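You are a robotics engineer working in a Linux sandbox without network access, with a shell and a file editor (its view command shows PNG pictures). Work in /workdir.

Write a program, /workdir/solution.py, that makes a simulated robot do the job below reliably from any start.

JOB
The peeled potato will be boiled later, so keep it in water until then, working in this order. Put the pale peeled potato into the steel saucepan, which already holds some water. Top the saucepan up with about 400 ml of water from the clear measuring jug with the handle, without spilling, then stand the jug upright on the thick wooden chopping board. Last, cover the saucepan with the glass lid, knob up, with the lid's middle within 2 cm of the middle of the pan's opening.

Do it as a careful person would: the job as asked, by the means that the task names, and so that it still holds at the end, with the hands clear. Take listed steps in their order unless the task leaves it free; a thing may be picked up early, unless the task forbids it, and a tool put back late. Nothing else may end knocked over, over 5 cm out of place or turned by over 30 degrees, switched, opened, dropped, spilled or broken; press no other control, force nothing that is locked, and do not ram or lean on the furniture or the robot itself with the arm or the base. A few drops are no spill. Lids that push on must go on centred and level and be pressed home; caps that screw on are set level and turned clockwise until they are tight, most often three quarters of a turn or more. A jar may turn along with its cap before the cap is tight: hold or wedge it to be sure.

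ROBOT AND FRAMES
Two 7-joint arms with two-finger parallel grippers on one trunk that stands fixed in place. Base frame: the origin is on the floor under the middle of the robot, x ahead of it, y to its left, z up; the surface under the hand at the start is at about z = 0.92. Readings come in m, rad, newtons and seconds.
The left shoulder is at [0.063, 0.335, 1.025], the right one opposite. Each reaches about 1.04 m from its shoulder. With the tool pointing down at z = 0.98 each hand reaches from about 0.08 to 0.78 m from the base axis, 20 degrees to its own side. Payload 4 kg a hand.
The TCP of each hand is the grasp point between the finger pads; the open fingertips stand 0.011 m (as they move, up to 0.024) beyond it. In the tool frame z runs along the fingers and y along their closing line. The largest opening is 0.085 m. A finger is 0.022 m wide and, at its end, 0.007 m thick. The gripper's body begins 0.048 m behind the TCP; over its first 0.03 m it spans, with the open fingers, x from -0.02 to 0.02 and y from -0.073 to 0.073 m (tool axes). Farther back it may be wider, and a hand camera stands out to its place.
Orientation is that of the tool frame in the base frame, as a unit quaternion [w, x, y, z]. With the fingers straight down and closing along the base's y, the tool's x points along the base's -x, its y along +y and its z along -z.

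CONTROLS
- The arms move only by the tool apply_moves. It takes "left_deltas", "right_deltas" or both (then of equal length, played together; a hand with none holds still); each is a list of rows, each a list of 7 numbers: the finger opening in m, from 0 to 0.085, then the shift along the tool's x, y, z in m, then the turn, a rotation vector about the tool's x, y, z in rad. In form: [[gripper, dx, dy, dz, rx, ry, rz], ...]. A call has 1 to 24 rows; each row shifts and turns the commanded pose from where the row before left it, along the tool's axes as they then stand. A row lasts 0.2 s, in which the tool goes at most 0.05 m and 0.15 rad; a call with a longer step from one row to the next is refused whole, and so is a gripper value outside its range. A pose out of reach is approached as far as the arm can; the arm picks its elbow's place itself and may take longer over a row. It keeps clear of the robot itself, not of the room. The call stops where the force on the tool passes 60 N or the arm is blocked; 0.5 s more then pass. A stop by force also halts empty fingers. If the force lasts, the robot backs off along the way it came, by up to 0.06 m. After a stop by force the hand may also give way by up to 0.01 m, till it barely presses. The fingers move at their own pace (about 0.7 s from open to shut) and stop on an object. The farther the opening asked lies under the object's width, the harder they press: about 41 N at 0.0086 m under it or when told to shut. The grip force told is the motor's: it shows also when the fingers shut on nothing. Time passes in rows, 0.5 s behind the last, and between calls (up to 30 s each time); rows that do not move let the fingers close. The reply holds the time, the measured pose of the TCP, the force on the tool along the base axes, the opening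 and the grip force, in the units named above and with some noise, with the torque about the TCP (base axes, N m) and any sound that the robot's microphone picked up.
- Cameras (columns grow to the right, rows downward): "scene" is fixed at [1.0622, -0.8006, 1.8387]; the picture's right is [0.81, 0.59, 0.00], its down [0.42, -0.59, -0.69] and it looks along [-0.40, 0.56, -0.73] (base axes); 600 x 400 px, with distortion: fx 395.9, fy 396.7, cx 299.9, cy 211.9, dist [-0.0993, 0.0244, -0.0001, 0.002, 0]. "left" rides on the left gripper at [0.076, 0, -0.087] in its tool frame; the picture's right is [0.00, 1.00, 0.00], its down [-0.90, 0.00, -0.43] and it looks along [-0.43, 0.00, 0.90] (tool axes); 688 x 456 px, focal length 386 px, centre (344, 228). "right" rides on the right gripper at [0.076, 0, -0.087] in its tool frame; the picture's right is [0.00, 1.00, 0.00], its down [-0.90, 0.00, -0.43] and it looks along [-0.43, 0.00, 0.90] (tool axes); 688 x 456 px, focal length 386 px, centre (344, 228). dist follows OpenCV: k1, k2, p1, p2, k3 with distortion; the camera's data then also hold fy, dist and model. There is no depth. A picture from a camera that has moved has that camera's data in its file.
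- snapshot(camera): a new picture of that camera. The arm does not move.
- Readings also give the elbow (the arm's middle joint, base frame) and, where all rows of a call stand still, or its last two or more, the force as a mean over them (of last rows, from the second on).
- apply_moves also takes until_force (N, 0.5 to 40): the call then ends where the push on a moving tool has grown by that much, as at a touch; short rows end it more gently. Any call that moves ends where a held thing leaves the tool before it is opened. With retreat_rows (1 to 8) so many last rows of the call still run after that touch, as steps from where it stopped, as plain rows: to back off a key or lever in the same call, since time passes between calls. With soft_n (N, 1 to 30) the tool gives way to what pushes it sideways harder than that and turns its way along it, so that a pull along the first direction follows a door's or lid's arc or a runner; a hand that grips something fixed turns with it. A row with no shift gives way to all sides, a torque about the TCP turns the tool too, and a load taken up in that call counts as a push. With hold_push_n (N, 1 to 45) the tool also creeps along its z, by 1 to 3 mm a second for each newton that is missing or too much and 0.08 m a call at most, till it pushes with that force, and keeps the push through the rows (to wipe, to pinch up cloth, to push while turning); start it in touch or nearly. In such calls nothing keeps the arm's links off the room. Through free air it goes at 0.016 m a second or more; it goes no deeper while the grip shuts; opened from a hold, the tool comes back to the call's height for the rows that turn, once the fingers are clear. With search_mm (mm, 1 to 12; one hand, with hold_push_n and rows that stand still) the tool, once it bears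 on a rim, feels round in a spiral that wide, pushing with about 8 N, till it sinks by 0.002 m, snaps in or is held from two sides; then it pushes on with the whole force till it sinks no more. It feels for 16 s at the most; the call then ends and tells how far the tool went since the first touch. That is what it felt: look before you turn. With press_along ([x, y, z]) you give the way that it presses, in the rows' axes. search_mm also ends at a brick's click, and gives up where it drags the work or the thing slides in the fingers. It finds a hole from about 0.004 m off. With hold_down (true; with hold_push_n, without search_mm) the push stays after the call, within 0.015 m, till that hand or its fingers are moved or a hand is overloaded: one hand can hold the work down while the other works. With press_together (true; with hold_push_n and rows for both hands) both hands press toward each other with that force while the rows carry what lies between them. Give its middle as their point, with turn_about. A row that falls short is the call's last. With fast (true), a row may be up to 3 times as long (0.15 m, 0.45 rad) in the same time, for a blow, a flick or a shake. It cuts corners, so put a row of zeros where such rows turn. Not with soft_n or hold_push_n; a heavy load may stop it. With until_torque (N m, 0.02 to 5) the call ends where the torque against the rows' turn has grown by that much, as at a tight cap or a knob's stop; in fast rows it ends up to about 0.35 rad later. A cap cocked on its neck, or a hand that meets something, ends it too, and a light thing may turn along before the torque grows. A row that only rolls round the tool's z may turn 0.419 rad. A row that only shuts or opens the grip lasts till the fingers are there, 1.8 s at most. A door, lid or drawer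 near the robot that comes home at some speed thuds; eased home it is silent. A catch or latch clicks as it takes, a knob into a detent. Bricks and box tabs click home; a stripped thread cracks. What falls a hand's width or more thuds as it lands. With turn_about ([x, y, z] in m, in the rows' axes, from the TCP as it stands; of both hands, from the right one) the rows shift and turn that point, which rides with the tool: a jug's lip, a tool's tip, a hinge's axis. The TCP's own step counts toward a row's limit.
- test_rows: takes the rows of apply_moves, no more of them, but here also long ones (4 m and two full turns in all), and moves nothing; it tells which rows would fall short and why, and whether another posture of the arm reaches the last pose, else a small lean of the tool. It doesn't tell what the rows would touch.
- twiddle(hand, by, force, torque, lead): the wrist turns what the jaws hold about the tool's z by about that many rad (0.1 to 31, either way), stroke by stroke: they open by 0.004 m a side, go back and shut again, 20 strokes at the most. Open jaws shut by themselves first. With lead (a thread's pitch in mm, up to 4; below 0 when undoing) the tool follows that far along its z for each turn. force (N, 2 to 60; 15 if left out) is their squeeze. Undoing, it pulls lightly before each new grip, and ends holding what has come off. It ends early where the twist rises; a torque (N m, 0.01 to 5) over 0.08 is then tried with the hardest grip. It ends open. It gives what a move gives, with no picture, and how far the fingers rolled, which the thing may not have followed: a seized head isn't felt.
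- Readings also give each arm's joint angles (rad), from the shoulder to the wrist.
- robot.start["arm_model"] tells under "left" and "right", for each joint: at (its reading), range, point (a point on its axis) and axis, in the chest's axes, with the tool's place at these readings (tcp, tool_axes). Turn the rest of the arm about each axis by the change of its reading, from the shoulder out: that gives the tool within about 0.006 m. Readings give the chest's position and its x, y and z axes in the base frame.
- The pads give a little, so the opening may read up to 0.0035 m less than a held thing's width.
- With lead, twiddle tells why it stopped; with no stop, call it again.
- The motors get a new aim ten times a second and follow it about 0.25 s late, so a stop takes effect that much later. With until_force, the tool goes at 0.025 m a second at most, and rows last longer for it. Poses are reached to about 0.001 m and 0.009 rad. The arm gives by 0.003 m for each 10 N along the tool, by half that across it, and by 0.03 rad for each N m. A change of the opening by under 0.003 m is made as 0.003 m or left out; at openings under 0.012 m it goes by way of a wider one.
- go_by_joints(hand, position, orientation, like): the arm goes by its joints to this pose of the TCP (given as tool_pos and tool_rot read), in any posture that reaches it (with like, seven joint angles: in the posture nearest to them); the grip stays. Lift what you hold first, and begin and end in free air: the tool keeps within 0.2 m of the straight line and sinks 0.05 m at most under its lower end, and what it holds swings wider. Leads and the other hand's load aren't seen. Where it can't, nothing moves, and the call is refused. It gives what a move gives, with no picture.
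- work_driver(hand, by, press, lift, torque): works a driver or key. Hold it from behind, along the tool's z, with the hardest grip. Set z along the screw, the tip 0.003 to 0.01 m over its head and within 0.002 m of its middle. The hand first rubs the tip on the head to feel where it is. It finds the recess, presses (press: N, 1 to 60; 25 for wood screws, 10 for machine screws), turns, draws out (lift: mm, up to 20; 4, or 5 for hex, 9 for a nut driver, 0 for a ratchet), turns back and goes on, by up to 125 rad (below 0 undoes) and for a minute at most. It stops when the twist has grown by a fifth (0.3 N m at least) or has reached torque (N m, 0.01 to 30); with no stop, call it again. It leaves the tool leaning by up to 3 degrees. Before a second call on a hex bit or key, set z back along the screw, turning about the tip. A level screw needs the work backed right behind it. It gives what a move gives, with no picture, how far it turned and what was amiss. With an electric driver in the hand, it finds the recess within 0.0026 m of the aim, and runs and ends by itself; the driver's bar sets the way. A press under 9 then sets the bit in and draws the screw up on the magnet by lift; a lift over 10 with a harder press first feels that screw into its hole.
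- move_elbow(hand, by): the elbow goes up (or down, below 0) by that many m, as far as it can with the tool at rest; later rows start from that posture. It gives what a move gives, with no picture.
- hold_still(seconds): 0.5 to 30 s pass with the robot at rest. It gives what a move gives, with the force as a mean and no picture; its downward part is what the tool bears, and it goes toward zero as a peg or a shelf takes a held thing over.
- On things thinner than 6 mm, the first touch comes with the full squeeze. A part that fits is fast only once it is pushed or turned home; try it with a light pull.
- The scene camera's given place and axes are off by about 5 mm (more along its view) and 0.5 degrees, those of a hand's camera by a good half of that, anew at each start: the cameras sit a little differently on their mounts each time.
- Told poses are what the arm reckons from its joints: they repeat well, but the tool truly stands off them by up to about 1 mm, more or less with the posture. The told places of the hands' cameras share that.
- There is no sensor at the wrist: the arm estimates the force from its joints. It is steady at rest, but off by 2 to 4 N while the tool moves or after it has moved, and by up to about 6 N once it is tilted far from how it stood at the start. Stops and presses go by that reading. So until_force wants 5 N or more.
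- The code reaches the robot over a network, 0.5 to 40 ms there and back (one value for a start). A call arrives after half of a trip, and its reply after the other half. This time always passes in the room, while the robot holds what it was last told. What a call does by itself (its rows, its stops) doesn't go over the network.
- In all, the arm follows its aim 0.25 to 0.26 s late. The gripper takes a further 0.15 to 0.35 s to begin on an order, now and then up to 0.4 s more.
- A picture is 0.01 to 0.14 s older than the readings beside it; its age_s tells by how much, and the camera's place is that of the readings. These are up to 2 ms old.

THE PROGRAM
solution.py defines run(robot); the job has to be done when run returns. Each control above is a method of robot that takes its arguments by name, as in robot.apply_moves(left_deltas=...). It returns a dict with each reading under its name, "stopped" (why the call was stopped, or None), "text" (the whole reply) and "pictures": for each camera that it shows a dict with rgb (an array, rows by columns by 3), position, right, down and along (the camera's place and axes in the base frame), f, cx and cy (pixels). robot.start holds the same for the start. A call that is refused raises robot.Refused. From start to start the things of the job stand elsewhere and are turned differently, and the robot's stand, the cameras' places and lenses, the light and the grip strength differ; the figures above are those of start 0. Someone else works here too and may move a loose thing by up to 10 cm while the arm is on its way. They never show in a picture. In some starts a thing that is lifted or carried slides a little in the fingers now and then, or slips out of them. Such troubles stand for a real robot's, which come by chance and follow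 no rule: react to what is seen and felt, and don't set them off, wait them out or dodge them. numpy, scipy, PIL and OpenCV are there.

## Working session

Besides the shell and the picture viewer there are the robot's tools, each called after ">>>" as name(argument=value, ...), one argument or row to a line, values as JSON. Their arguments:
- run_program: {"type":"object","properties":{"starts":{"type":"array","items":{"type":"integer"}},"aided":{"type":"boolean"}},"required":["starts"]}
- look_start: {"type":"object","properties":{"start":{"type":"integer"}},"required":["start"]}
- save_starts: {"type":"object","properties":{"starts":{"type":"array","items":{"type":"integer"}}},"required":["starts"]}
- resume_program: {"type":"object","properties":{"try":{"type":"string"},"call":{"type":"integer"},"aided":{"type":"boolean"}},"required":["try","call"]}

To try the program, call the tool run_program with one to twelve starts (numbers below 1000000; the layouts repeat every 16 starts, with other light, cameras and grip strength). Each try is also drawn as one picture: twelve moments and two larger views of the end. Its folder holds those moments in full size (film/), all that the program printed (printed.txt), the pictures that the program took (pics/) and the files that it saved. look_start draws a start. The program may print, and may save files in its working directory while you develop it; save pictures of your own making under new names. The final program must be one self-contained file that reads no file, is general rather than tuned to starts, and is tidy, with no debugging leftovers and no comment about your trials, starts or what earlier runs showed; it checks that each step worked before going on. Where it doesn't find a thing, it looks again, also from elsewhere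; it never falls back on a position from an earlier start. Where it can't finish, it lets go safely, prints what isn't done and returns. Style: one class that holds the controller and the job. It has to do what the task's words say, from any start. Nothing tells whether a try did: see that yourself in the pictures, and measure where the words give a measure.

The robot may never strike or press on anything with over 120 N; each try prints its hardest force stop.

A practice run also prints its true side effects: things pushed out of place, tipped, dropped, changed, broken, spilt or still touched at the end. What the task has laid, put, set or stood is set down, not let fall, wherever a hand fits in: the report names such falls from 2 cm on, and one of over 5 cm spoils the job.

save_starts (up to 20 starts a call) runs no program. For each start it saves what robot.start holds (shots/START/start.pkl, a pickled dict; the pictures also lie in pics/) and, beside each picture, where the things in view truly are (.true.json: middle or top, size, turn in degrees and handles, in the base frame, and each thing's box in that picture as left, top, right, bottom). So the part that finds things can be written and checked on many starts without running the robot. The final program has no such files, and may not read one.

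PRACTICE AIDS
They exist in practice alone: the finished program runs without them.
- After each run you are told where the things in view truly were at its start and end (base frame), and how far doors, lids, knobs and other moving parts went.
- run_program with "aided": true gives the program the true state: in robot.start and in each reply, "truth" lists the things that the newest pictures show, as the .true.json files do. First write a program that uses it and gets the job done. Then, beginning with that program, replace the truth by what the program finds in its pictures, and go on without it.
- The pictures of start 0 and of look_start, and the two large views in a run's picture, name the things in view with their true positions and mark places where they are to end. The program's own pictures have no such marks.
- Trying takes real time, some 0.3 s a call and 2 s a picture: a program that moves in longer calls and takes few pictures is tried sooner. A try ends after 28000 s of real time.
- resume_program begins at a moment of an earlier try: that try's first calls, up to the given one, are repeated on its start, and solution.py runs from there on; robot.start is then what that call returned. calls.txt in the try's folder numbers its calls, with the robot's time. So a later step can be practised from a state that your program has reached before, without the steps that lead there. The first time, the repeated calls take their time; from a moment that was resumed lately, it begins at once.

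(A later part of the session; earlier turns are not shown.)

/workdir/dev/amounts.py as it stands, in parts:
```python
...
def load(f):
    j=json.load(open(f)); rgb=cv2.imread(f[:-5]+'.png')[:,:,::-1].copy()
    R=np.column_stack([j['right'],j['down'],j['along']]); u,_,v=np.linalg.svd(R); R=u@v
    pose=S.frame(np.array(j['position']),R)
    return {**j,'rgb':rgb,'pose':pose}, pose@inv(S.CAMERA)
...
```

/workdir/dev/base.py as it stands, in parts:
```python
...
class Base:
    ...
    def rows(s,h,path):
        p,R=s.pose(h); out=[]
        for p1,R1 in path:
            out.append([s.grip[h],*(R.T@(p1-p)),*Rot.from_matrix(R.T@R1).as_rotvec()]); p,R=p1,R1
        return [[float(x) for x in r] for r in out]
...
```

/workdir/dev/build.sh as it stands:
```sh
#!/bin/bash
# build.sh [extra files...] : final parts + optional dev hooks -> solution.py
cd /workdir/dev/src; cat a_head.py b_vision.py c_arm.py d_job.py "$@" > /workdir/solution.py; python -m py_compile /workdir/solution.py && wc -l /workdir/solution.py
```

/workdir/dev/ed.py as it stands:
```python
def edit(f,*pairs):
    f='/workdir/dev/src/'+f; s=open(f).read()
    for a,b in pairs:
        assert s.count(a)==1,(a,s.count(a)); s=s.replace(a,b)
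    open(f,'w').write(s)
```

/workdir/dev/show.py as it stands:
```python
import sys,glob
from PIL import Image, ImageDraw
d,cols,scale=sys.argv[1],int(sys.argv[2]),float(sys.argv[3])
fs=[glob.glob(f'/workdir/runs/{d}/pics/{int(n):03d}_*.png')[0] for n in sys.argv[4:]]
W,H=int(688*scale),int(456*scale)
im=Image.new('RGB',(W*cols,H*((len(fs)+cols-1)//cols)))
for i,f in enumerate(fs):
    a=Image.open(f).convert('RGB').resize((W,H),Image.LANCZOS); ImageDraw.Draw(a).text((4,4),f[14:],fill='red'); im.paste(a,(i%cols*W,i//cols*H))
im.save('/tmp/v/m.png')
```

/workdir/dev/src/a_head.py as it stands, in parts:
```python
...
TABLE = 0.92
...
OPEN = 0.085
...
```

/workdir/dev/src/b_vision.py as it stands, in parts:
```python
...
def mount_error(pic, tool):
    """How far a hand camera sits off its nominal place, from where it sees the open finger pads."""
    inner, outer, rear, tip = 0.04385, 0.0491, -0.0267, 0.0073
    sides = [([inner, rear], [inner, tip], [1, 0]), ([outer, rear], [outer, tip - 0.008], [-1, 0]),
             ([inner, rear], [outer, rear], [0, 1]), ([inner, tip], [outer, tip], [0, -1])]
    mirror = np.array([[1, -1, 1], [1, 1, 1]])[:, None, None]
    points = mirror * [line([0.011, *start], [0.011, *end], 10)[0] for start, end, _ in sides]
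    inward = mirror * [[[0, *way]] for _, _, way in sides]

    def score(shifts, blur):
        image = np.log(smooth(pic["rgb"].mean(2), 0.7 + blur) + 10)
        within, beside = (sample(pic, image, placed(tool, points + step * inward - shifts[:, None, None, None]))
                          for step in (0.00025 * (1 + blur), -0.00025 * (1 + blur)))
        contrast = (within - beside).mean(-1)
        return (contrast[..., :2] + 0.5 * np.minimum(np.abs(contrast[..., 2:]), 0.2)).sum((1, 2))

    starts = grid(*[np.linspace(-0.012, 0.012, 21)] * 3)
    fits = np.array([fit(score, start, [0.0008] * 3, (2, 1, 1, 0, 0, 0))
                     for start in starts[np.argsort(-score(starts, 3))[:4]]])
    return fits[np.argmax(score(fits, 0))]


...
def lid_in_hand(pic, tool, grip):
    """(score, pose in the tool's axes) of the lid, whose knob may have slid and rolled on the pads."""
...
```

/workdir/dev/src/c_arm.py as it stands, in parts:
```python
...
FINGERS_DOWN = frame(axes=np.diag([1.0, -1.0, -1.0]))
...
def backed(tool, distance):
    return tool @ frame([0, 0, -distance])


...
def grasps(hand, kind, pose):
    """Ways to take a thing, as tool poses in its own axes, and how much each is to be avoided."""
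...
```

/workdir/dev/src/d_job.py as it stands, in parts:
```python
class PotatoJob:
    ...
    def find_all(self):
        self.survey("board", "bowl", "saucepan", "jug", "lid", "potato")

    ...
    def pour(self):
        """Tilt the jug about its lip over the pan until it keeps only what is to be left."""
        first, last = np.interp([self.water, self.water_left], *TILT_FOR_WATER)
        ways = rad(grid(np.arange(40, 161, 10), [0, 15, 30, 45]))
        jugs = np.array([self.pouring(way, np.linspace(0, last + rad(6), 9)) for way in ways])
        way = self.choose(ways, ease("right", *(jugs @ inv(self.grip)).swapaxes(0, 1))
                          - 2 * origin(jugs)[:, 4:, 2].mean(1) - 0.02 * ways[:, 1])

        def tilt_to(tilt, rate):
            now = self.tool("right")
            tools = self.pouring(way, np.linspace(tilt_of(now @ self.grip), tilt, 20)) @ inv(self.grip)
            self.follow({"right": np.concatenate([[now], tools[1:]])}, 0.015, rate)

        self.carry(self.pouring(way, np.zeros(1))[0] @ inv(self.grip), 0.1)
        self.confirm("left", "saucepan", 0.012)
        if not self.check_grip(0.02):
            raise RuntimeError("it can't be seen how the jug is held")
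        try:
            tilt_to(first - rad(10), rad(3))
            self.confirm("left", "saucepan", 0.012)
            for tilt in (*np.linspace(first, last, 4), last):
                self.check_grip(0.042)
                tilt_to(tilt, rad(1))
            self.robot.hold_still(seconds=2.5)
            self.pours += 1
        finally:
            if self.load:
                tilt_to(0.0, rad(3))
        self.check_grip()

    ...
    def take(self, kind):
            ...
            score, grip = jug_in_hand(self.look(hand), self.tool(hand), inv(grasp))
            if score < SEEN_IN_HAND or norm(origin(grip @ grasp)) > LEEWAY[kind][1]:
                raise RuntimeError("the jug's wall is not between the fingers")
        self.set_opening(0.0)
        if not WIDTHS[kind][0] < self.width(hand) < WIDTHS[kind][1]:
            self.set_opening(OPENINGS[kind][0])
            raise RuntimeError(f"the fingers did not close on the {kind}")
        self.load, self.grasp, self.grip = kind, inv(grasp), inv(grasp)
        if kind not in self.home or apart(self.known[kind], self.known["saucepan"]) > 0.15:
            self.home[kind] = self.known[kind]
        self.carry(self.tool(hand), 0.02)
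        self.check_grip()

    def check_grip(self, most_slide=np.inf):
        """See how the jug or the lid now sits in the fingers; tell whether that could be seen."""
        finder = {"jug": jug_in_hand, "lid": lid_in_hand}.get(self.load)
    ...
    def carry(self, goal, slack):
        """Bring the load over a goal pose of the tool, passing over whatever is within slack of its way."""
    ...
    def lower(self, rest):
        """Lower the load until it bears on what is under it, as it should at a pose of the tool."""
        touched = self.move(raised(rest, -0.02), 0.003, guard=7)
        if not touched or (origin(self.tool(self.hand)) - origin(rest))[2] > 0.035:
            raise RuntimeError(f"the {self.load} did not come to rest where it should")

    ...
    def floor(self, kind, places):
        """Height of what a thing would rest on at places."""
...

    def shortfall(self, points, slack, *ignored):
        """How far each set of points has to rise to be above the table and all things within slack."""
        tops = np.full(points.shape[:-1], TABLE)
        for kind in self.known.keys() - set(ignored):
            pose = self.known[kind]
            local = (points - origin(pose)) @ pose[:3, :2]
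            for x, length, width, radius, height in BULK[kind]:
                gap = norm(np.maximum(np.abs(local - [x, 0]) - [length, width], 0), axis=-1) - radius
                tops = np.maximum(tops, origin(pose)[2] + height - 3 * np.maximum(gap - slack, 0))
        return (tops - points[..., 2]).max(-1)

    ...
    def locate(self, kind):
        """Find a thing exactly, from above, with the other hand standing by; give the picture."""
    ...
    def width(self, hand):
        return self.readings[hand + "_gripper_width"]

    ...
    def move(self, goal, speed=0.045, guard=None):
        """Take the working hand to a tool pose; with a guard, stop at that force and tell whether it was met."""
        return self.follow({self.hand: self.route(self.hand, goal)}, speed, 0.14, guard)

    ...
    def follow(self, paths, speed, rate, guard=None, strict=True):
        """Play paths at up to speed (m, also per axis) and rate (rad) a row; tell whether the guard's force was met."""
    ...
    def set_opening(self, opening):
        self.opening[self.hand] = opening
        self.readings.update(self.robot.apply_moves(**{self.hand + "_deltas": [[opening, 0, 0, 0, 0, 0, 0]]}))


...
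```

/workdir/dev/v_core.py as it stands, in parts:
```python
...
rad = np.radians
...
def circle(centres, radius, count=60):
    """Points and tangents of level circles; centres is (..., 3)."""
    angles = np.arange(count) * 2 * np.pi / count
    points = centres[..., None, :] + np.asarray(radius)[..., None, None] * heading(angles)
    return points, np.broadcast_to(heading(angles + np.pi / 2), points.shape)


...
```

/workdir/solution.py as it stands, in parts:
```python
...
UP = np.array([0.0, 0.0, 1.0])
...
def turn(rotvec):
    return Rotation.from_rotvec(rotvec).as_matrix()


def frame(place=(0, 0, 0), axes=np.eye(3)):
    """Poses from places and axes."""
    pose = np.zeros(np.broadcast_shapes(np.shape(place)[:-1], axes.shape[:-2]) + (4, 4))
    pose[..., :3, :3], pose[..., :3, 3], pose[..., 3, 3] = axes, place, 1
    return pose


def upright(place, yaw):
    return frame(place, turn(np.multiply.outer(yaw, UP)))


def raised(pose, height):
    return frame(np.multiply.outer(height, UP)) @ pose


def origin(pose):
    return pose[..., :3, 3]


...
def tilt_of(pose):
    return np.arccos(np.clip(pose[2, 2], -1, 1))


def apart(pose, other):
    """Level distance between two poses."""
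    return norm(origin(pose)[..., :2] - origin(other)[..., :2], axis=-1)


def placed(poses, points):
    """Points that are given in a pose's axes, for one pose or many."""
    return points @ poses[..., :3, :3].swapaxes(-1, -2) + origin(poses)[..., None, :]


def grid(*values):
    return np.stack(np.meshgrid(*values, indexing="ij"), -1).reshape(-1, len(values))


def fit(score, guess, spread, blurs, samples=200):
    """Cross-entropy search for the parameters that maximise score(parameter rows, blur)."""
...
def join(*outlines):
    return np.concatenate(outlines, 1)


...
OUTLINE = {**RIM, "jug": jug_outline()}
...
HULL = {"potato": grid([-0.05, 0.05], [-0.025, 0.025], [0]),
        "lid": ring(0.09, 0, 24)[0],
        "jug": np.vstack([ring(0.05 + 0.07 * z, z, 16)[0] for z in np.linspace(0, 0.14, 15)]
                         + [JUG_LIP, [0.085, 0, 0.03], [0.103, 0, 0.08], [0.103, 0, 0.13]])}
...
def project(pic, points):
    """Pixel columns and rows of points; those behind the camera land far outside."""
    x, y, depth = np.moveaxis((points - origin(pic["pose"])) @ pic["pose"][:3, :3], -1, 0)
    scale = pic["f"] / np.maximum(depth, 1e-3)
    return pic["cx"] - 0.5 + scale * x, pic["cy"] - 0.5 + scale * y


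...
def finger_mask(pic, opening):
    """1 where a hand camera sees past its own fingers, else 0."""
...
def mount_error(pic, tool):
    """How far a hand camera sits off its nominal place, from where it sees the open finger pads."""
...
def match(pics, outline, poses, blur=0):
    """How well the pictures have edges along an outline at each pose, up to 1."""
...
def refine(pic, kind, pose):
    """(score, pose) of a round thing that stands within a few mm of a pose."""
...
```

```bash
cd /workdir; grep -h "spot bowl" runs/024_start1235/log.txt | head -2;  grep -h "spot board" runs/024_start1235/log.txt | head -2; cat > /tmp/v/t20.py <<'E'
import sys, glob, os, time
sys.path.insert(0,'/workdir'); sys.path.insert(0,'/workdir/dev')
import solution as S, numpy as np, cv2
from solution import *
from amounts import load
def lid_in_hand2(pic, tool, grip):
    knob = placed(grip, 0.05 * UP[None])[0]
    def grips(rows):
        return frame(knob + rows[..., :3], turn(rows[..., 3:] @ np.eye(2, 3))) @ frame(-knob) @ grip
    def score(rows, blur):
        return match([pic], OUTLINE["lid"], tool @ grips(rows), blur) - 500 * (rows[:, :3] ** 2).sum(1)
    starts = grid([-0.004,0,0.004], 0.0, [0, 0.004, 0.008], rad([-6, -3, 0, 3, 6]), rad(np.arange(-40, 41, 2.5)))
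    fits = np.array([fit(score, start, [0.002, 0.001, 0.002, 0.03, 0.03], (4, 3, 3, 1.5, 1.5, 0, 0, 0),300)
                     for start in starts[np.argsort(-score(starts, 4))[:12:3]]])
    return max(zip(score(fits, 0), grips(fits)), key=lambda item: item[0])
d='runs/022_start1235'
p0,t0=load(d+'/pics/000_left.json'); mount=S.frame(S.mount_error(p0,t0))@S.CAMERA
pic,tool=load(d+'/pics/144_left.json'); pic['pose']=tool@mount; pic['clear']=S.finger_mask(pic,0.085)
sc,lid=S.refine(pic,'lid',S.upright([0.356,0.374,0.92],0.0))
grasp=inv(tool)@lid
ims=[]
for n in (149,152):
    pic,tool=load(d+f'/pics/{n}_left.json'); pic['pose']=tool@mount; pic['clear']=S.finger_mask(pic,0.040)
    for F in (lid_in_hand,lid_in_hand2):
        t=time.time(); sc,g=F(pic,tool,grasp); D=g@inv(grasp)
        print(n,round(sc,2),S.origin(D).round(4),np.degrees(Rotation.from_matrix(D[:3,:3]).as_rotvec()).round(1),S.origin(tool@g).round(3),np.degrees(S.tilt_of(tool@g)).round(1),round(time.time()-t,2))
        im=pic['rgb'][:,:,::-1].copy()
        for u,v in zip(*project(pic,placed(tool@g,OUTLINE['lid'][0]))): cv2.circle(im,(int(round(u)),int(round(v))),2,(0,255,0),-1)
        ims.append(im)
cv2.imwrite('/tmp/v/m.png',np.vstack([np.hstack(ims[:2]),np.hstack(ims[2:])]))
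E
python /tmp/v/t20.py
```

```text
   9.6 p004 spot bowl None score 0.59/0.31 [0.8124, -0.1174, 0.92] yaw 0.0 tilt 0.0 
  76.4 p016 spot bowl None score 0.59/0.31 [0.8124, -0.1167, 0.92] yaw 0.0 tilt 0.0 
   9.6 p004 spot board None score 0.81/0.47 [0.8103, -0.1261, 0.92] yaw 0.1 tilt 0.0 | true [0.809, -0.128] foot 0.92 yaw -90.0 tilt 0
  76.4 p016 spot board 0.14 score 0.89/0.00 [0.8069, -0.1306, 0.92] yaw 0.0 tilt 0.0 | true [0.809, -0.128] foot 0.92 yaw -90.0 tilt 0
149 0.41 [-0.0149  0.0002  0.0155] [  2.4 -22.1  -0. ] [0.326 0.388 1.035] 22.0 0.08
149 0.64 [ 0.0041 -0.001   0.0019] [ -2.  -32.5   0. ] [0.33  0.383 1.057] 32.3 0.05
152 0.25 [-0.0125 -0.0034  0.0147] [ -2.7 -24.2   0. ] [0.364 0.084 1.053] 4.0 0.08
152 0.62 [ 0.0025 -0.0007  0.0007] [ -1.7 -30.9   0. ] [0.362 0.087 1.073] 5.6 0.06
```

View /tmp/v/m.png

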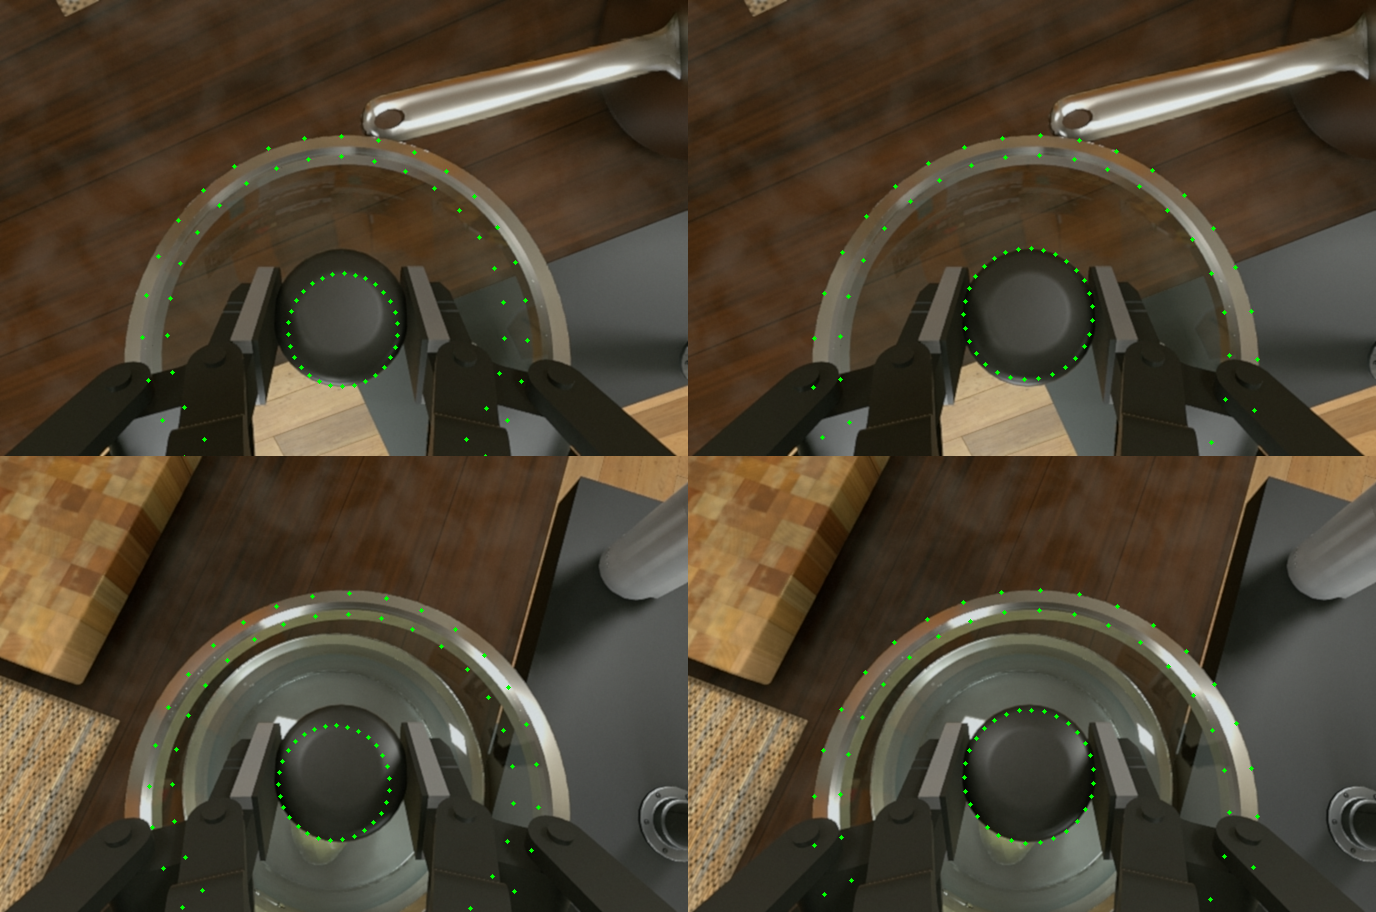

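```bash
cd /workdir/dev; python - <<'E'
from ed import edit
edit('b_vision.py',
('''    def grips(rows):
        return frame(rows[..., :3], turn(rows[..., 3:] @ np.eye(2, 3))) @ grip

    best = grips(fit(lambda rows, blur: match([pic], OUTLINE["lid"], tool @ grips(rows), blur), np.zeros(5),
                     [0.004, 0.001, 0.004, 0.04, 0.06], (8, 6, 4, 3, 3, 1.5, 1.5, 0, 0, 0), 600))
    return match([pic], OUTLINE["lid"], tool @ best), best
''','''    knob = origin(grip @ frame(0.05 * UP))

    def grips(rows):
        return frame(knob + rows[:, :3], turn(rows[:, 3:] @ np.eye(2, 3))) @ frame(-knob) @ grip

    def score(rows, blur):
        return match([pic], OUTLINE["lid"], tool @ grips(rows), blur) - 500 * (rows[:, :3] ** 2).sum(1)

    starts = grid([-0.004, 0, 0.004], 0.0, [0, 0.004, 0.008], rad(np.arange(-6, 7, 3)), rad(np.arange(-40, 41, 2.5)))
    fits = np.array([fit(score, start, [0.002, 0.001, 0.002, 0.03, 0.03], (4, 3, 3, 1.5, 1.5, 0, 0, 0), 300)
                     for start in starts[np.argsort(-score(starts, 4))[:12:3]]])
    return max(zip(score(fits, 0), grips(fits)), key=lambda item: item[0])
'''),
('np.linspace(-0.012, 0.012, 21)','np.linspace(-0.0156, 0.0156, 27)'))
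edit('d_job.py',
('''        if kind not in self.home or apart(self.known[kind], self.known["saucepan"]) > 0.15:
            self.home[kind] = self.known[kind]
        self.carry(self.tool(hand), 0.02)
''','''        if kind not in self.home or apart(self.known[kind], self.known["saucepan"]) > 0.15:
            self.home[kind] = self.in_the_open(kind, 0.0)
        shift = origin(self.in_the_open(kind, -0.15)) - origin(self.known[kind])
        if norm(shift) > 0.002:     # something may overhang it, as the pan's handle can
            self.follow({hand: frame([0 * UP, 0.01 * UP, 0.01 * UP + shift]) @ self.tool(hand)}, 0.008, 0.1)
        self.carry(self.tool(hand), 0.02)
'''),
('''    def shortfall(self, points''','''    def in_the_open(self, kind, least_x):
        """The pose nearest to a thing's own, at least so far ahead, from which it can go straight up."""
        known = self.known[kind]
        shifts = grid(np.arange(least_x, 0.15, 0.005), np.arange(-0.15, 0.15, 0.005), 0.0)
        poses = frame(shifts) @ known
        hemmed_in = self.shortfall(placed(poses, HULL[kind]), 0, kind) > 0.03
        off_level = self.floor(kind, origin(poses)) != self.floor(kind, origin(known))
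        return poses[np.argmin(norm(shifts, axis=1) + (hemmed_in | off_level))]

    def shortfall(self, points'''),
('if not self.check_grip(0.02):','if not self.check_grip(0.015):'),
('touched = self.move(raised(rest, -0.02), 0.003, guard=7)','touched = self.move(raised(rest, -0.03), 0.003, guard=7)'),
)
E
grep -n "HAND_HULL" -A2 src/*.py | head -20; ./build.sh; cd ..; cat > /tmp/v/t21.py <<'E'
import sys, glob, os, time, importlib.util
sys.path.insert(0,'/workdir'); sys.path.insert(0,'/workdir/dev')
import solution as S, numpy as np, cv2, final_v1 as V
from solution import *
from amounts import load
from multiprocessing import Pool
def one(d):
    cv2.setNumThreads(1); out=[]
    for h in ('right','left'):
        p0,t0=load(d+f'/pics/000_{h}.json'); e=S.mount_error(p0,t0); e0=V.mount_error(p0,t0)
        if norm(e-e0)>0.0006: out.append(f'MOUNT {h} {e.round(4)} {e0.round(4)}')
    mount=S.frame(e)@S.CAMERA
    fs=sorted(glob.glob(d+'/pics/*_left.json')); ts=[load(f)[1] for f in fs]
    ks=[i for i,t in enumerate(ts) if origin(t)[2]<0.985 and origin(t)[1]>0.12]
    k=ks[-1]; pic,tool=load(fs[k]); pic['pose']=tool@mount; pic['clear']=S.finger_mask(pic,0.085)
    sc,lid=S.refine(pic,'lid',upright(origin(tool)*[1,1,0]+0.92*UP+0.012*tool[:3,2]*[1,1,0],0.0)); grasp=inv(tool)@lid
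    for f in fs[k+1:k+3]:
        pic,tool=load(f); pic['pose']=tool@mount; pic['clear']=S.finger_mask(pic,0.040)
        (s0,g0),(s1,g1)=V.lid_in_hand(pic,tool,grasp),S.lid_in_hand(pic,tool,grasp)
        out.append(f'{s0:.2f}->{s1:.2f} d {1000*norm(origin(g0)-origin(g1)):.1f} slide {1000*(origin(g1)-origin(grasp))[2]:.1f} tilt {np.degrees(tilt_of(inv(grasp)@g1)):.1f} |')
    return os.path.basename(d)+' '+' '.join(out)
if __name__=='__main__':
    ds=[d for p in ('019','021','022','023') for d in sorted(glob.glob(f'/workdir/runs/{p}_start*'))]
    with Pool(2) as P:
        for r in P.imap(one,ds): print(r,flush=True)
E
time python /tmp/v/t21.py
```

```text
src/a_head.py:188:HAND_HULL = np.vstack([grid([0], [-0.05, 0.05], [0.011]), grid([-0.02, 0.02], [-0.073, 0, 0.073], [-0.048]),
src/a_head.py-189-                       grid([0.1], [-0.03, 0.03], [-0.07])])
src/a_head.py-190-HULL = {"potato": grid([-0.05, 0.05], [-0.025, 0.025], [0]),
--
src/d_job.py:202:        crowding = np.maximum(self.shortfall(placed(tools, HAND_HULL), 0.008, kind) + 0.004, 0)
src/d_job.py-203-        reach = ease(hand, tools, backed(tools, HOVERS[kind][0]), raised(tools, 0.11))
src/d_job.py-204-        grasp = self.choose(options, reach - costs - 20 * crowding)
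1023 /workdir/solution.py
019_start208 0.83->0.83 d 0.0 slide 0.7 tilt 0.3 | 0.64->0.64 d 0.0 slide 0.6 tilt 0.1 |
019_start209 0.77->0.77 d 0.0 slide 0.7 tilt 0.4 | 0.65->0.65 d 0.0 slide 0.5 tilt 0.2 |
019_start210 0.75->0.75 d 0.0 slide 0.3 tilt 0.5 | 0.69->0.69 d 0.0 slide 0.0 tilt 0.4 |
019_start211 0.73->0.73 d 0.0 slide 0.5 tilt 0.6 | 0.74->0.74 d 0.0 slide 0.4 tilt 0.2 |
019_start212 0.77->0.77 d 0.0 slide 0.1 tilt 0.3 | 0.70->0.70 d 0.0 slide -0.1 tilt 0.3 |
019_start213 0.80->0.80 d 0.0 slide -0.0 tilt 0.2 | 0.67->0.67 d 0.0 slide -0.2 tilt 0.5 |
019_start214 0.83->0.83 d 0.0 slide 0.5 tilt 0.2 | 0.63->0.63 d 0.0 slide 0.3 tilt 0.1 |
019_start215 0.75->0.75 d 0.0 slide 0.2 tilt 0.4 | 0.72->0.69 d 0.0 slide 7.2 tilt 6.9 |
019_start216 0.76->0.76 d 0.0 slide 3.6 tilt 3.2 | 0.71->0.70 d 0.0 slide 4.4 tilt 5.5 |
019_start217 0.81->0.81 d 0.0 slide 0.3 tilt 0.2 | 0.76->0.76 d 0.0 slide 0.3 tilt 0.1 |
019_start218 0.80->0.80 d 0.0 slide -0.3 tilt 0.4 | 0.70->0.70 d 0.0 slide -0.4 tilt 0.3 |
019_start219 0.79->0.79 d 0.0 slide 0.8 tilt 0.2 | 0.66->0.66 d 0.0 slide 0.6 tilt 0.3 |
021_start220 0.80->0.80 d 0.0 slide 1.3 tilt 0.1 | 0.70->0.70 d 0.0 slide 1.3 tilt 0.2 |
021_start221 0.72->0.72 d 0.1 slide -0.2 tilt 0.1 | 0.72->0.71 d 0.0 slide 4.1 tilt 1.6 |
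021_start222 0.74->0.74 d 0.0 slide 0.6 tilt 0.8 | 0.61->0.61 d 0.0 slide 0.6 tilt 1.1 |
021_start223 0.78->0.78 d 0.0 slide 0.5 tilt 0.2 | 0.68->0.68 d 0.0 slide 0.5 tilt 0.4 |
021_start224 0.80->0.80 d 0.0 slide 0.3 tilt 0.4 | 0.73->0.73 d 0.0 slide 0.2 tilt 0.5 |
021_start225 0.79->0.79 d 0.0 slide 0.7 tilt 0.3 | 0.71->0.71 d 0.0 slide 0.5 tilt 0.2 |
021_start226 0.76->0.76 d 0.0 slide -0.1 tilt 0.6 | 0.67->0.67 d 0.0 slide -0.3 tilt 0.4 |
021_start227 0.73->0.73 d 0.1 slide 0.2 tilt 0.7 | 0.69->0.69 d 0.0 slide 0.1 tilt 0.4 |
021_start228 0.81->0.81 d 0.0 slide 0.2 tilt 0.1 | 0.73->0.73 d 0.0 slide 0.2 tilt 0.1 |
021_start229 0.80->0.80 d 0.0 slide 0.2 tilt 0.3 | 0.67->0.68 d 0.0 slide 0.2 tilt 0.5 |
021_start230 0.79->0.79 d 0.0 slide 0.7 tilt 0.7 | 0.68->0.68 d 0.0 slide 0.4 tilt 0.4 |
021_start231 0.76->0.77 d 0.0 slide 0.0 tilt 0.3 | 0.70->0.70 d 0.0 slide 0.2 tilt 0.3 |
022_start1232 0.82->0.82 d 0.0 slide 0.6 tilt 0.2 | 0.66->0.66 d 0.0 slide 0.4 tilt 0.3 |
022_start1233 0.78->0.78 d 0.0 slide 0.5 tilt 0.3 | 0.67->0.67 d 0.0 slide 0.4 tilt 0.3 |
022_start1234 0.81->0.81 d 0.0 slide 0.8 tilt 0.3 | 0.69->0.69 d 0.0 slide 0.7 tilt 0.2 |
022_start1235 0.41->0.64 d 23.0 slide -13.1 tilt 32.6 | 0.27->0.62 d 21.9 slide -13.2 tilt 31.0 |
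022_start1236 0.77->0.77 d 0.0 slide 0.2 tilt 0.6 | 0.67->0.67 d 0.0 slide 0.2 tilt 0.4 |
022_start1237 0.83->0.79 d 0.0 slide 9.5 tilt 0.5 | 0.69->0.64 d 0.0 slide 9.4 tilt 0.6 |
022_start1238 0.80->0.80 d 0.0 slide 0.4 tilt 0.1 | 0.63->0.63 d 0.0 slide 0.3 tilt 0.1 |
022_start1239 0.78->0.78 d 0.0 slide -0.1 tilt 0.2 | 0.73->0.72 d 0.0 slide 4.9 tilt 4.2 |
022_start1240 0.74->0.74 d 0.0 slide 0.4 tilt 0.8 | 0.74->0.73 d 0.0 slide 3.4 tilt 0.8 |
022_start1241 0.76->0.76 d 0.0 slide 0.1 tilt 0.8 | 0.70->0.70 d 0.0 slide -0.0 tilt 0.8 |
022_start1242 0.81->0.81 d 0.0 slide 3.1 tilt 1.0 | 0.70->0.69 d 0.1 slide 5.1 tilt 5.2 |
022_start1243 0.78->0.78 d 0.0 slide 0.5 tilt 0.7 | 0.65->0.65 d 0.0 slide 0.3 tilt 0.8 |
023_start50044 0.70->0.70 d 0.0 slide -0.4 tilt 0.4 | 0.63->0.64 d 0.1 slide -0.6 tilt 0.2 |
023_start50045 0.76->0.76 d 0.0 slide -0.1 tilt 0.2 | 0.72->0.72 d 0.0 slide -0.1 tilt 0.5 |
023_start50046 0.72->0.72 d 0.0 slide 0.3 tilt 0.3 | 0.65->0.65 d 0.0 slide 0.2 tilt 0.2 |
023_start50047 0.78->0.78 d 0.0 slide 0.1 tilt 0.4 | 0.68->0.68 d 0.0 slide -0.0 tilt 0.5 |
023_start50048 0.84->0.84 d 0.0 slide 0.9 tilt 0.4 | 0.69->0.68 d 0.0 slide 4.6 tilt 6.8 |
023_start50049 0.81->0.81 d 0.0 slide -0.0 tilt 0.8 | 0.68->0.68 d 0.0 slide -0.3 tilt 0.8 |
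023_start50050 0.74->0.74 d 0.0 slide -0.6 tilt 1.0 | 0.70->0.70 d 0.0 slide 1.5 tilt 1.8 |
023_start50051 0.41->0.56 d 2.5 slide -0.9 tilt 30.2 | 0.51->0.62 d 2.7 slide -0.6 tilt 29.8 |
023_start50052 0.77->0.77 d 0.0 slide -0.2 tilt 0.7 | 0.70->0.70 d 0.0 slide -0.3 tilt 0.7 |
023_start50053 0.78->0.78 d 0.0 slide -0.2 tilt 0.4 | 0.66->0.66 d 0.0 slide -0.2 tilt 0.4 |
023_start50054 0.78->0.78 d 0.0 slide 0.3 tilt 0.2 | 0.66->0.66 d 0.0 slide 0.4 tilt 0.4 |
023_start50055 0.76->0.41 d 7.4 slide 6.8 tilt 3.4 | 0.74->0.40 d 13.3 slide 4.8 tilt 11.9 |
real	0m41.955s
user	1m16.400s
sys	0m5.315s
```

```bash
cd /workdir/dev; python - <<'E'
from ed import edit
edit('b_vision.py',
('''- 500 * (rows[:, :3] ** 2).sum(1)

    starts = grid([-0.004, 0, 0.004], 0.0, [0, 0.004, 0.008], rad(np.arange(-6, 7, 3)), rad(np.arange(-40, 41, 2.5)))
''','''- 500 * (rows[:, :2] ** 2).sum(1)

    starts = grid([-0.004, 0, 0.004], 0.0, np.arange(0, 0.021, 0.004), rad([-5, 0, 5]), rad(np.arange(-40, 41, 2.5)))
'''),('[:12:3]]])\n    return max(zip(score(fits, 0), grips(fits)), key=lambda item: item[0])\n\n\ndef water_in','[:18:3]]])\n    return max(zip(score(fits, 0), grips(fits)), key=lambda item: item[0])\n\n\ndef water_in'))
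E
./build.sh; cd ..; python /tmp/v/t21.py | grep -v "d 0.[01] slide -\?[012]\..*d 0.[01] slide -\?[012]\."; ls runs/023_start50055/pics | tail -22 | grep png | tr '\n' ' '
```

```text
1023 /workdir/solution.py
019_start215 0.75->0.75 d 0.0 slide 0.2 tilt 0.4 | 0.72->0.72 d 0.0 slide 7.3 tilt 6.9 |
019_start216 0.76->0.76 d 0.0 slide 3.6 tilt 3.2 | 0.71->0.71 d 0.0 slide 4.4 tilt 5.6 |
021_start221 0.72->0.72 d 0.1 slide -0.2 tilt 0.1 | 0.72->0.72 d 0.0 slide 4.1 tilt 1.5 |
022_start1235 0.41->0.64 d 23.1 slide -13.2 tilt 32.6 | 0.27->0.62 d 21.8 slide -13.2 tilt 31.0 |
022_start1237 0.83->0.83 d 0.0 slide 9.5 tilt 0.5 | 0.69->0.69 d 0.1 slide 9.4 tilt 0.6 |
022_start1239 0.78->0.78 d 0.0 slide -0.1 tilt 0.2 | 0.73->0.73 d 0.0 slide 4.9 tilt 4.2 |
022_start1240 0.74->0.74 d 0.0 slide 0.4 tilt 0.8 | 0.74->0.74 d 0.0 slide 3.4 tilt 0.7 |
022_start1242 0.81->0.81 d 0.0 slide 3.1 tilt 1.0 | 0.70->0.70 d 0.1 slide 5.1 tilt 5.2 |
023_start50048 0.84->0.84 d 0.0 slide 0.9 tilt 0.4 | 0.69->0.69 d 0.0 slide 4.6 tilt 6.8 |
023_start50051 0.41->0.56 d 2.5 slide -0.9 tilt 30.2 | 0.51->0.62 d 2.8 slide -0.6 tilt 29.9 |
023_start50055 0.76->0.76 d 0.0 slide 14.2 tilt 0.3 | 0.74->0.73 d 0.0 slide 14.3 tilt 0.4 |
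113_right.png 115_left.png 117_left.png 120_left.png 122_left.png 124_left.png 127_left.png 131_left.png 136_left.png 138_right.png 147_left.png 
```

```bash
cd /workdir; python dev/show.py 023_start50055 2 1 127 131 136 138; cp /tmp/v/m.png /tmp/v/a.png; python - <<'E'
from PIL import Image
import glob
a=Image.open('/tmp/v/a.png')
b=Image.open(glob.glob('/workdir/runs/023_start50055/pics/138_*.png')[0]).convert('RGB').crop((100,180,330,380)).resize((920,800),Image.LANCZOS)
im=Image.new('RGB',(a.width+920,a.height)); im.paste(a,(0,0)); im.paste(b,(a.width,0)); im.save('/tmp/v/m.png')
E
```

```text
(no output)
```

View /tmp/v/m.png

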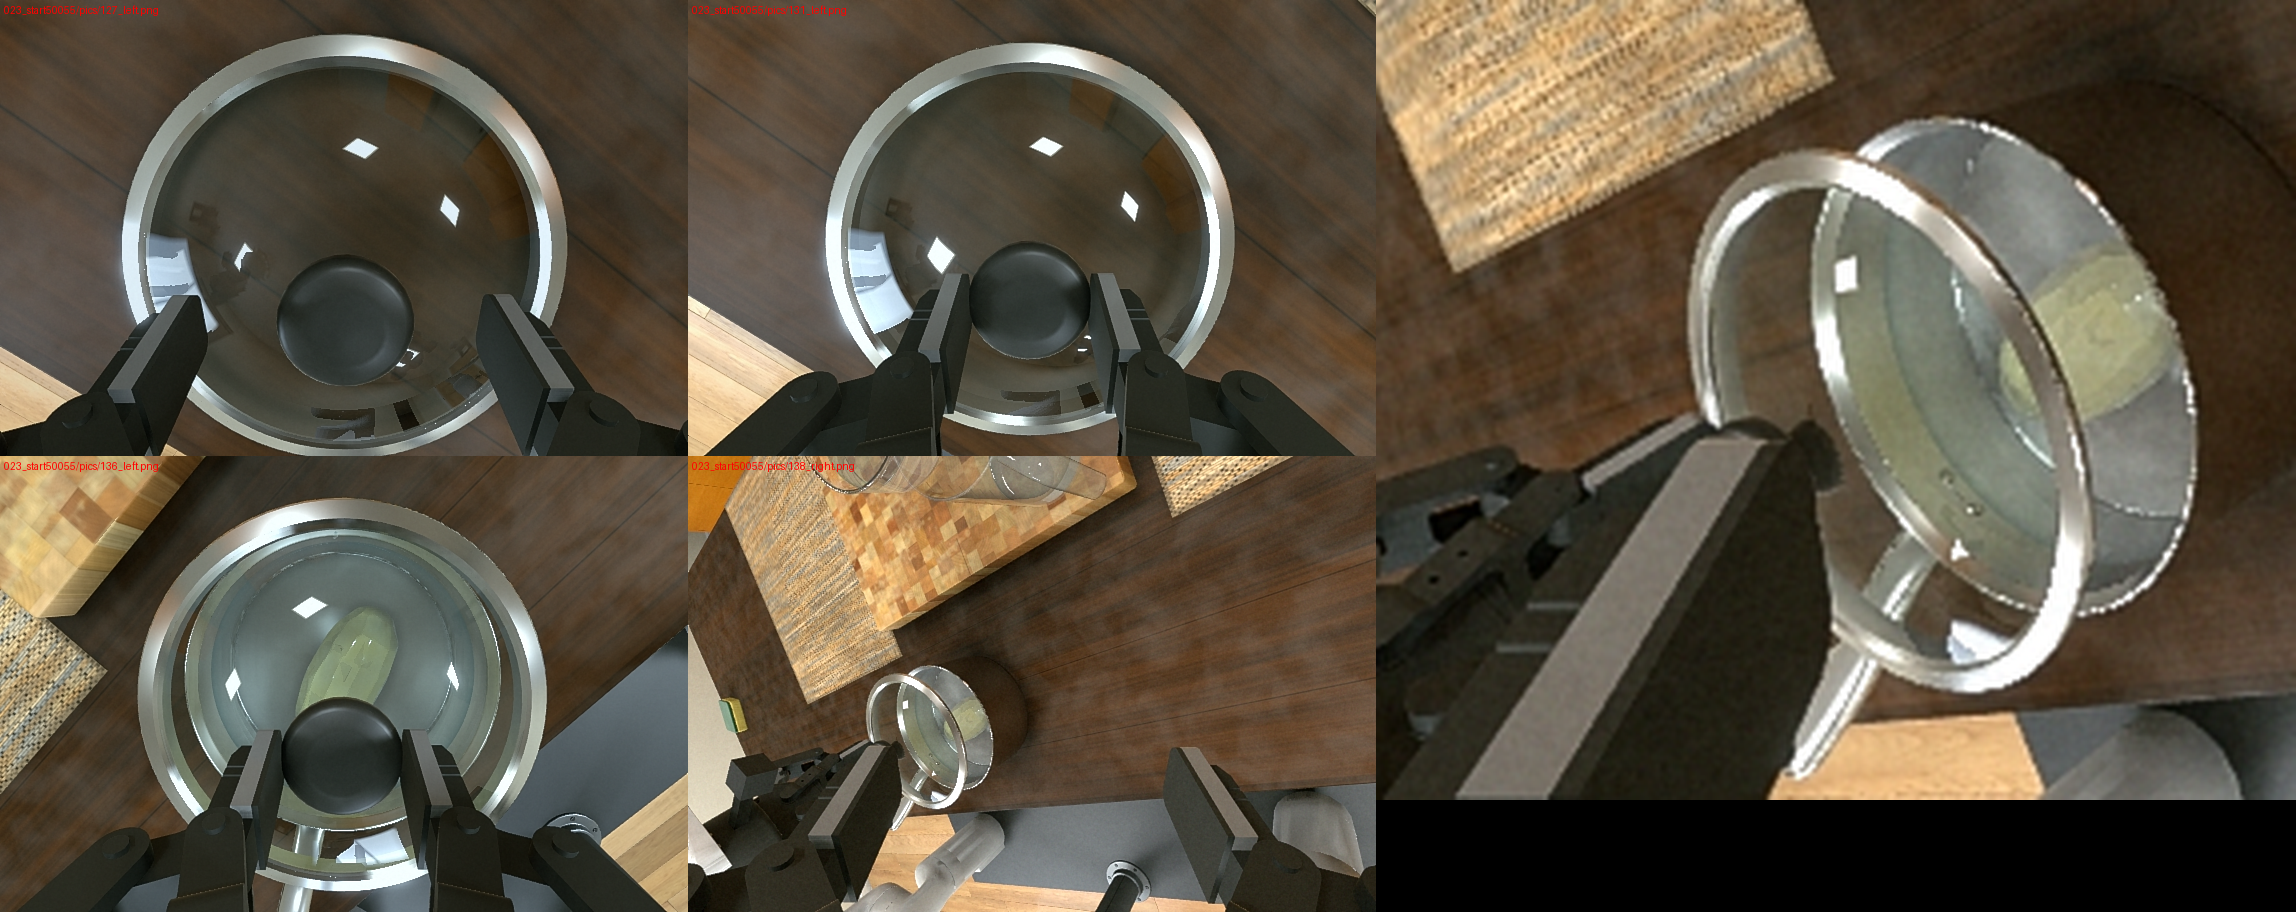

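```bash
cd /workdir/dev; cat > src/x6.py <<'E'

class Cal(Dev):
    def run(s):
        s.find_all(); s.locate('lid'); s.hand=hand='left'
        options,costs=grasps(hand,'lid',s.known['lid'])
        for k in (4,5,3):
            g=s.known['lid']@options[k]
            s.set_opening(OPEN); s.move(backed(g,0.04)); s.set_opening(0.046); s.move(g,0.005,guard=9)
            r=s.move(raised(g,-0.025),0.001,guard=5); s.readings.update(s.robot.hold_still(seconds=0.6))
            print(k,'lean %.0f'%np.degrees(tilt_of(g@FINGERS_DOWN)),r,'z',origin(s.tool(hand))[2]-TABLE,s.readings['left_ft_force'],s.width(hand))
            s.move(backed(g,0.04))
def run(robot): Cal(robot).run()
E
./build.sh e_dev.py x6.py
```

```text
1105 /workdir/solution.py
```

>>> run_program(
  starts=[208,211],
  aided=true,
)

```text
start 208: the program ran to its end; ended at 53 s after 30 calls; force stops 0; side effects: none; picture: runs/025_start208/film.png
truly, at the start (base frame, m): peeled potato middle [0.74, 0.019, 0.982], turned -71.0 degrees; saucepan middle [0.437, -0.02, 0.969], turned 180.0 degrees; measuring jug middle [0.429, -0.452, 0.992], turned -21.0 degrees; chopping board middle [0.859, -0.128, 0.94], turned -90.0 degrees; saucepan lid middle [0.405, 0.335, 0.949], turned 148.0 degrees
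truly, at the end (base frame, m): peeled potato middle [0.74, 0.019, 0.982], turned -71.0 degrees; saucepan middle [0.437, -0.02, 0.969], turned 180.0 degrees; measuring jug middle [0.429, -0.452, 0.992], turned -21.0 degrees; chopping board middle [0.859, -0.128, 0.94], turned -90.0 degrees; saucepan lid middle [0.405, 0.335, 0.949], turned 148.0 degrees; potato middle [0.775, -0.466, 0.992], turned -134.0 degrees
4 lean 0 True z 0.05399999999999994 [-0.3, -1.4, 1.3] 0.0462
5 lean 12 True z 0.05499999999999994 [-0.6, -1.1, 2.9] 0.0462
3 lean 12 True z 0.05469999999999997 [-0.2, -0.7, 1.3] 0.0462

start 211: the program ran to its end; ended at 53 s after 30 calls; force stops 0; side effects: none; picture: runs/025_start211/film.png
truly, at the start (base frame, m): peeled potato middle [0.69, 0.019, 0.982], turned -71.0 degrees; saucepan middle [0.371, 0.171, 0.969], turned 84.0 degrees; measuring jug middle [0.368, -0.288, 0.992], turned 26.0 degrees; chopping board middle [0.809, -0.128, 0.94], turned -90.0 degrees; saucepan lid middle [0.354, 0.469, 0.949], turned -93.0 degrees
truly, at the end (base frame, m): peeled potato middle [0.69, 0.019, 0.982], turned -71.0 degrees; saucepan middle [0.371, 0.171, 0.969], turned 84.0 degrees; measuring jug middle [0.368, -0.288, 0.992], turned 26.0 degrees; chopping board middle [0.809, -0.128, 0.94], turned -90.0 degrees; saucepan lid middle [0.354, 0.469, 0.949], turned -93.0 degrees
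4 lean 0 True z 0.05389999999999995 [0.4, -0.5, 0.9] 0.0464
5 lean 12 True z 0.05499999999999994 [0.1, 0.0, 1.3] 0.0464
3 lean 12 True z 0.055199999999999916 [-0.3, 1.3, 1.7] 0.0464
```

```bash
cd /workdir/dev; ./build.sh
```

```text
1023 /workdir/solution.py
```

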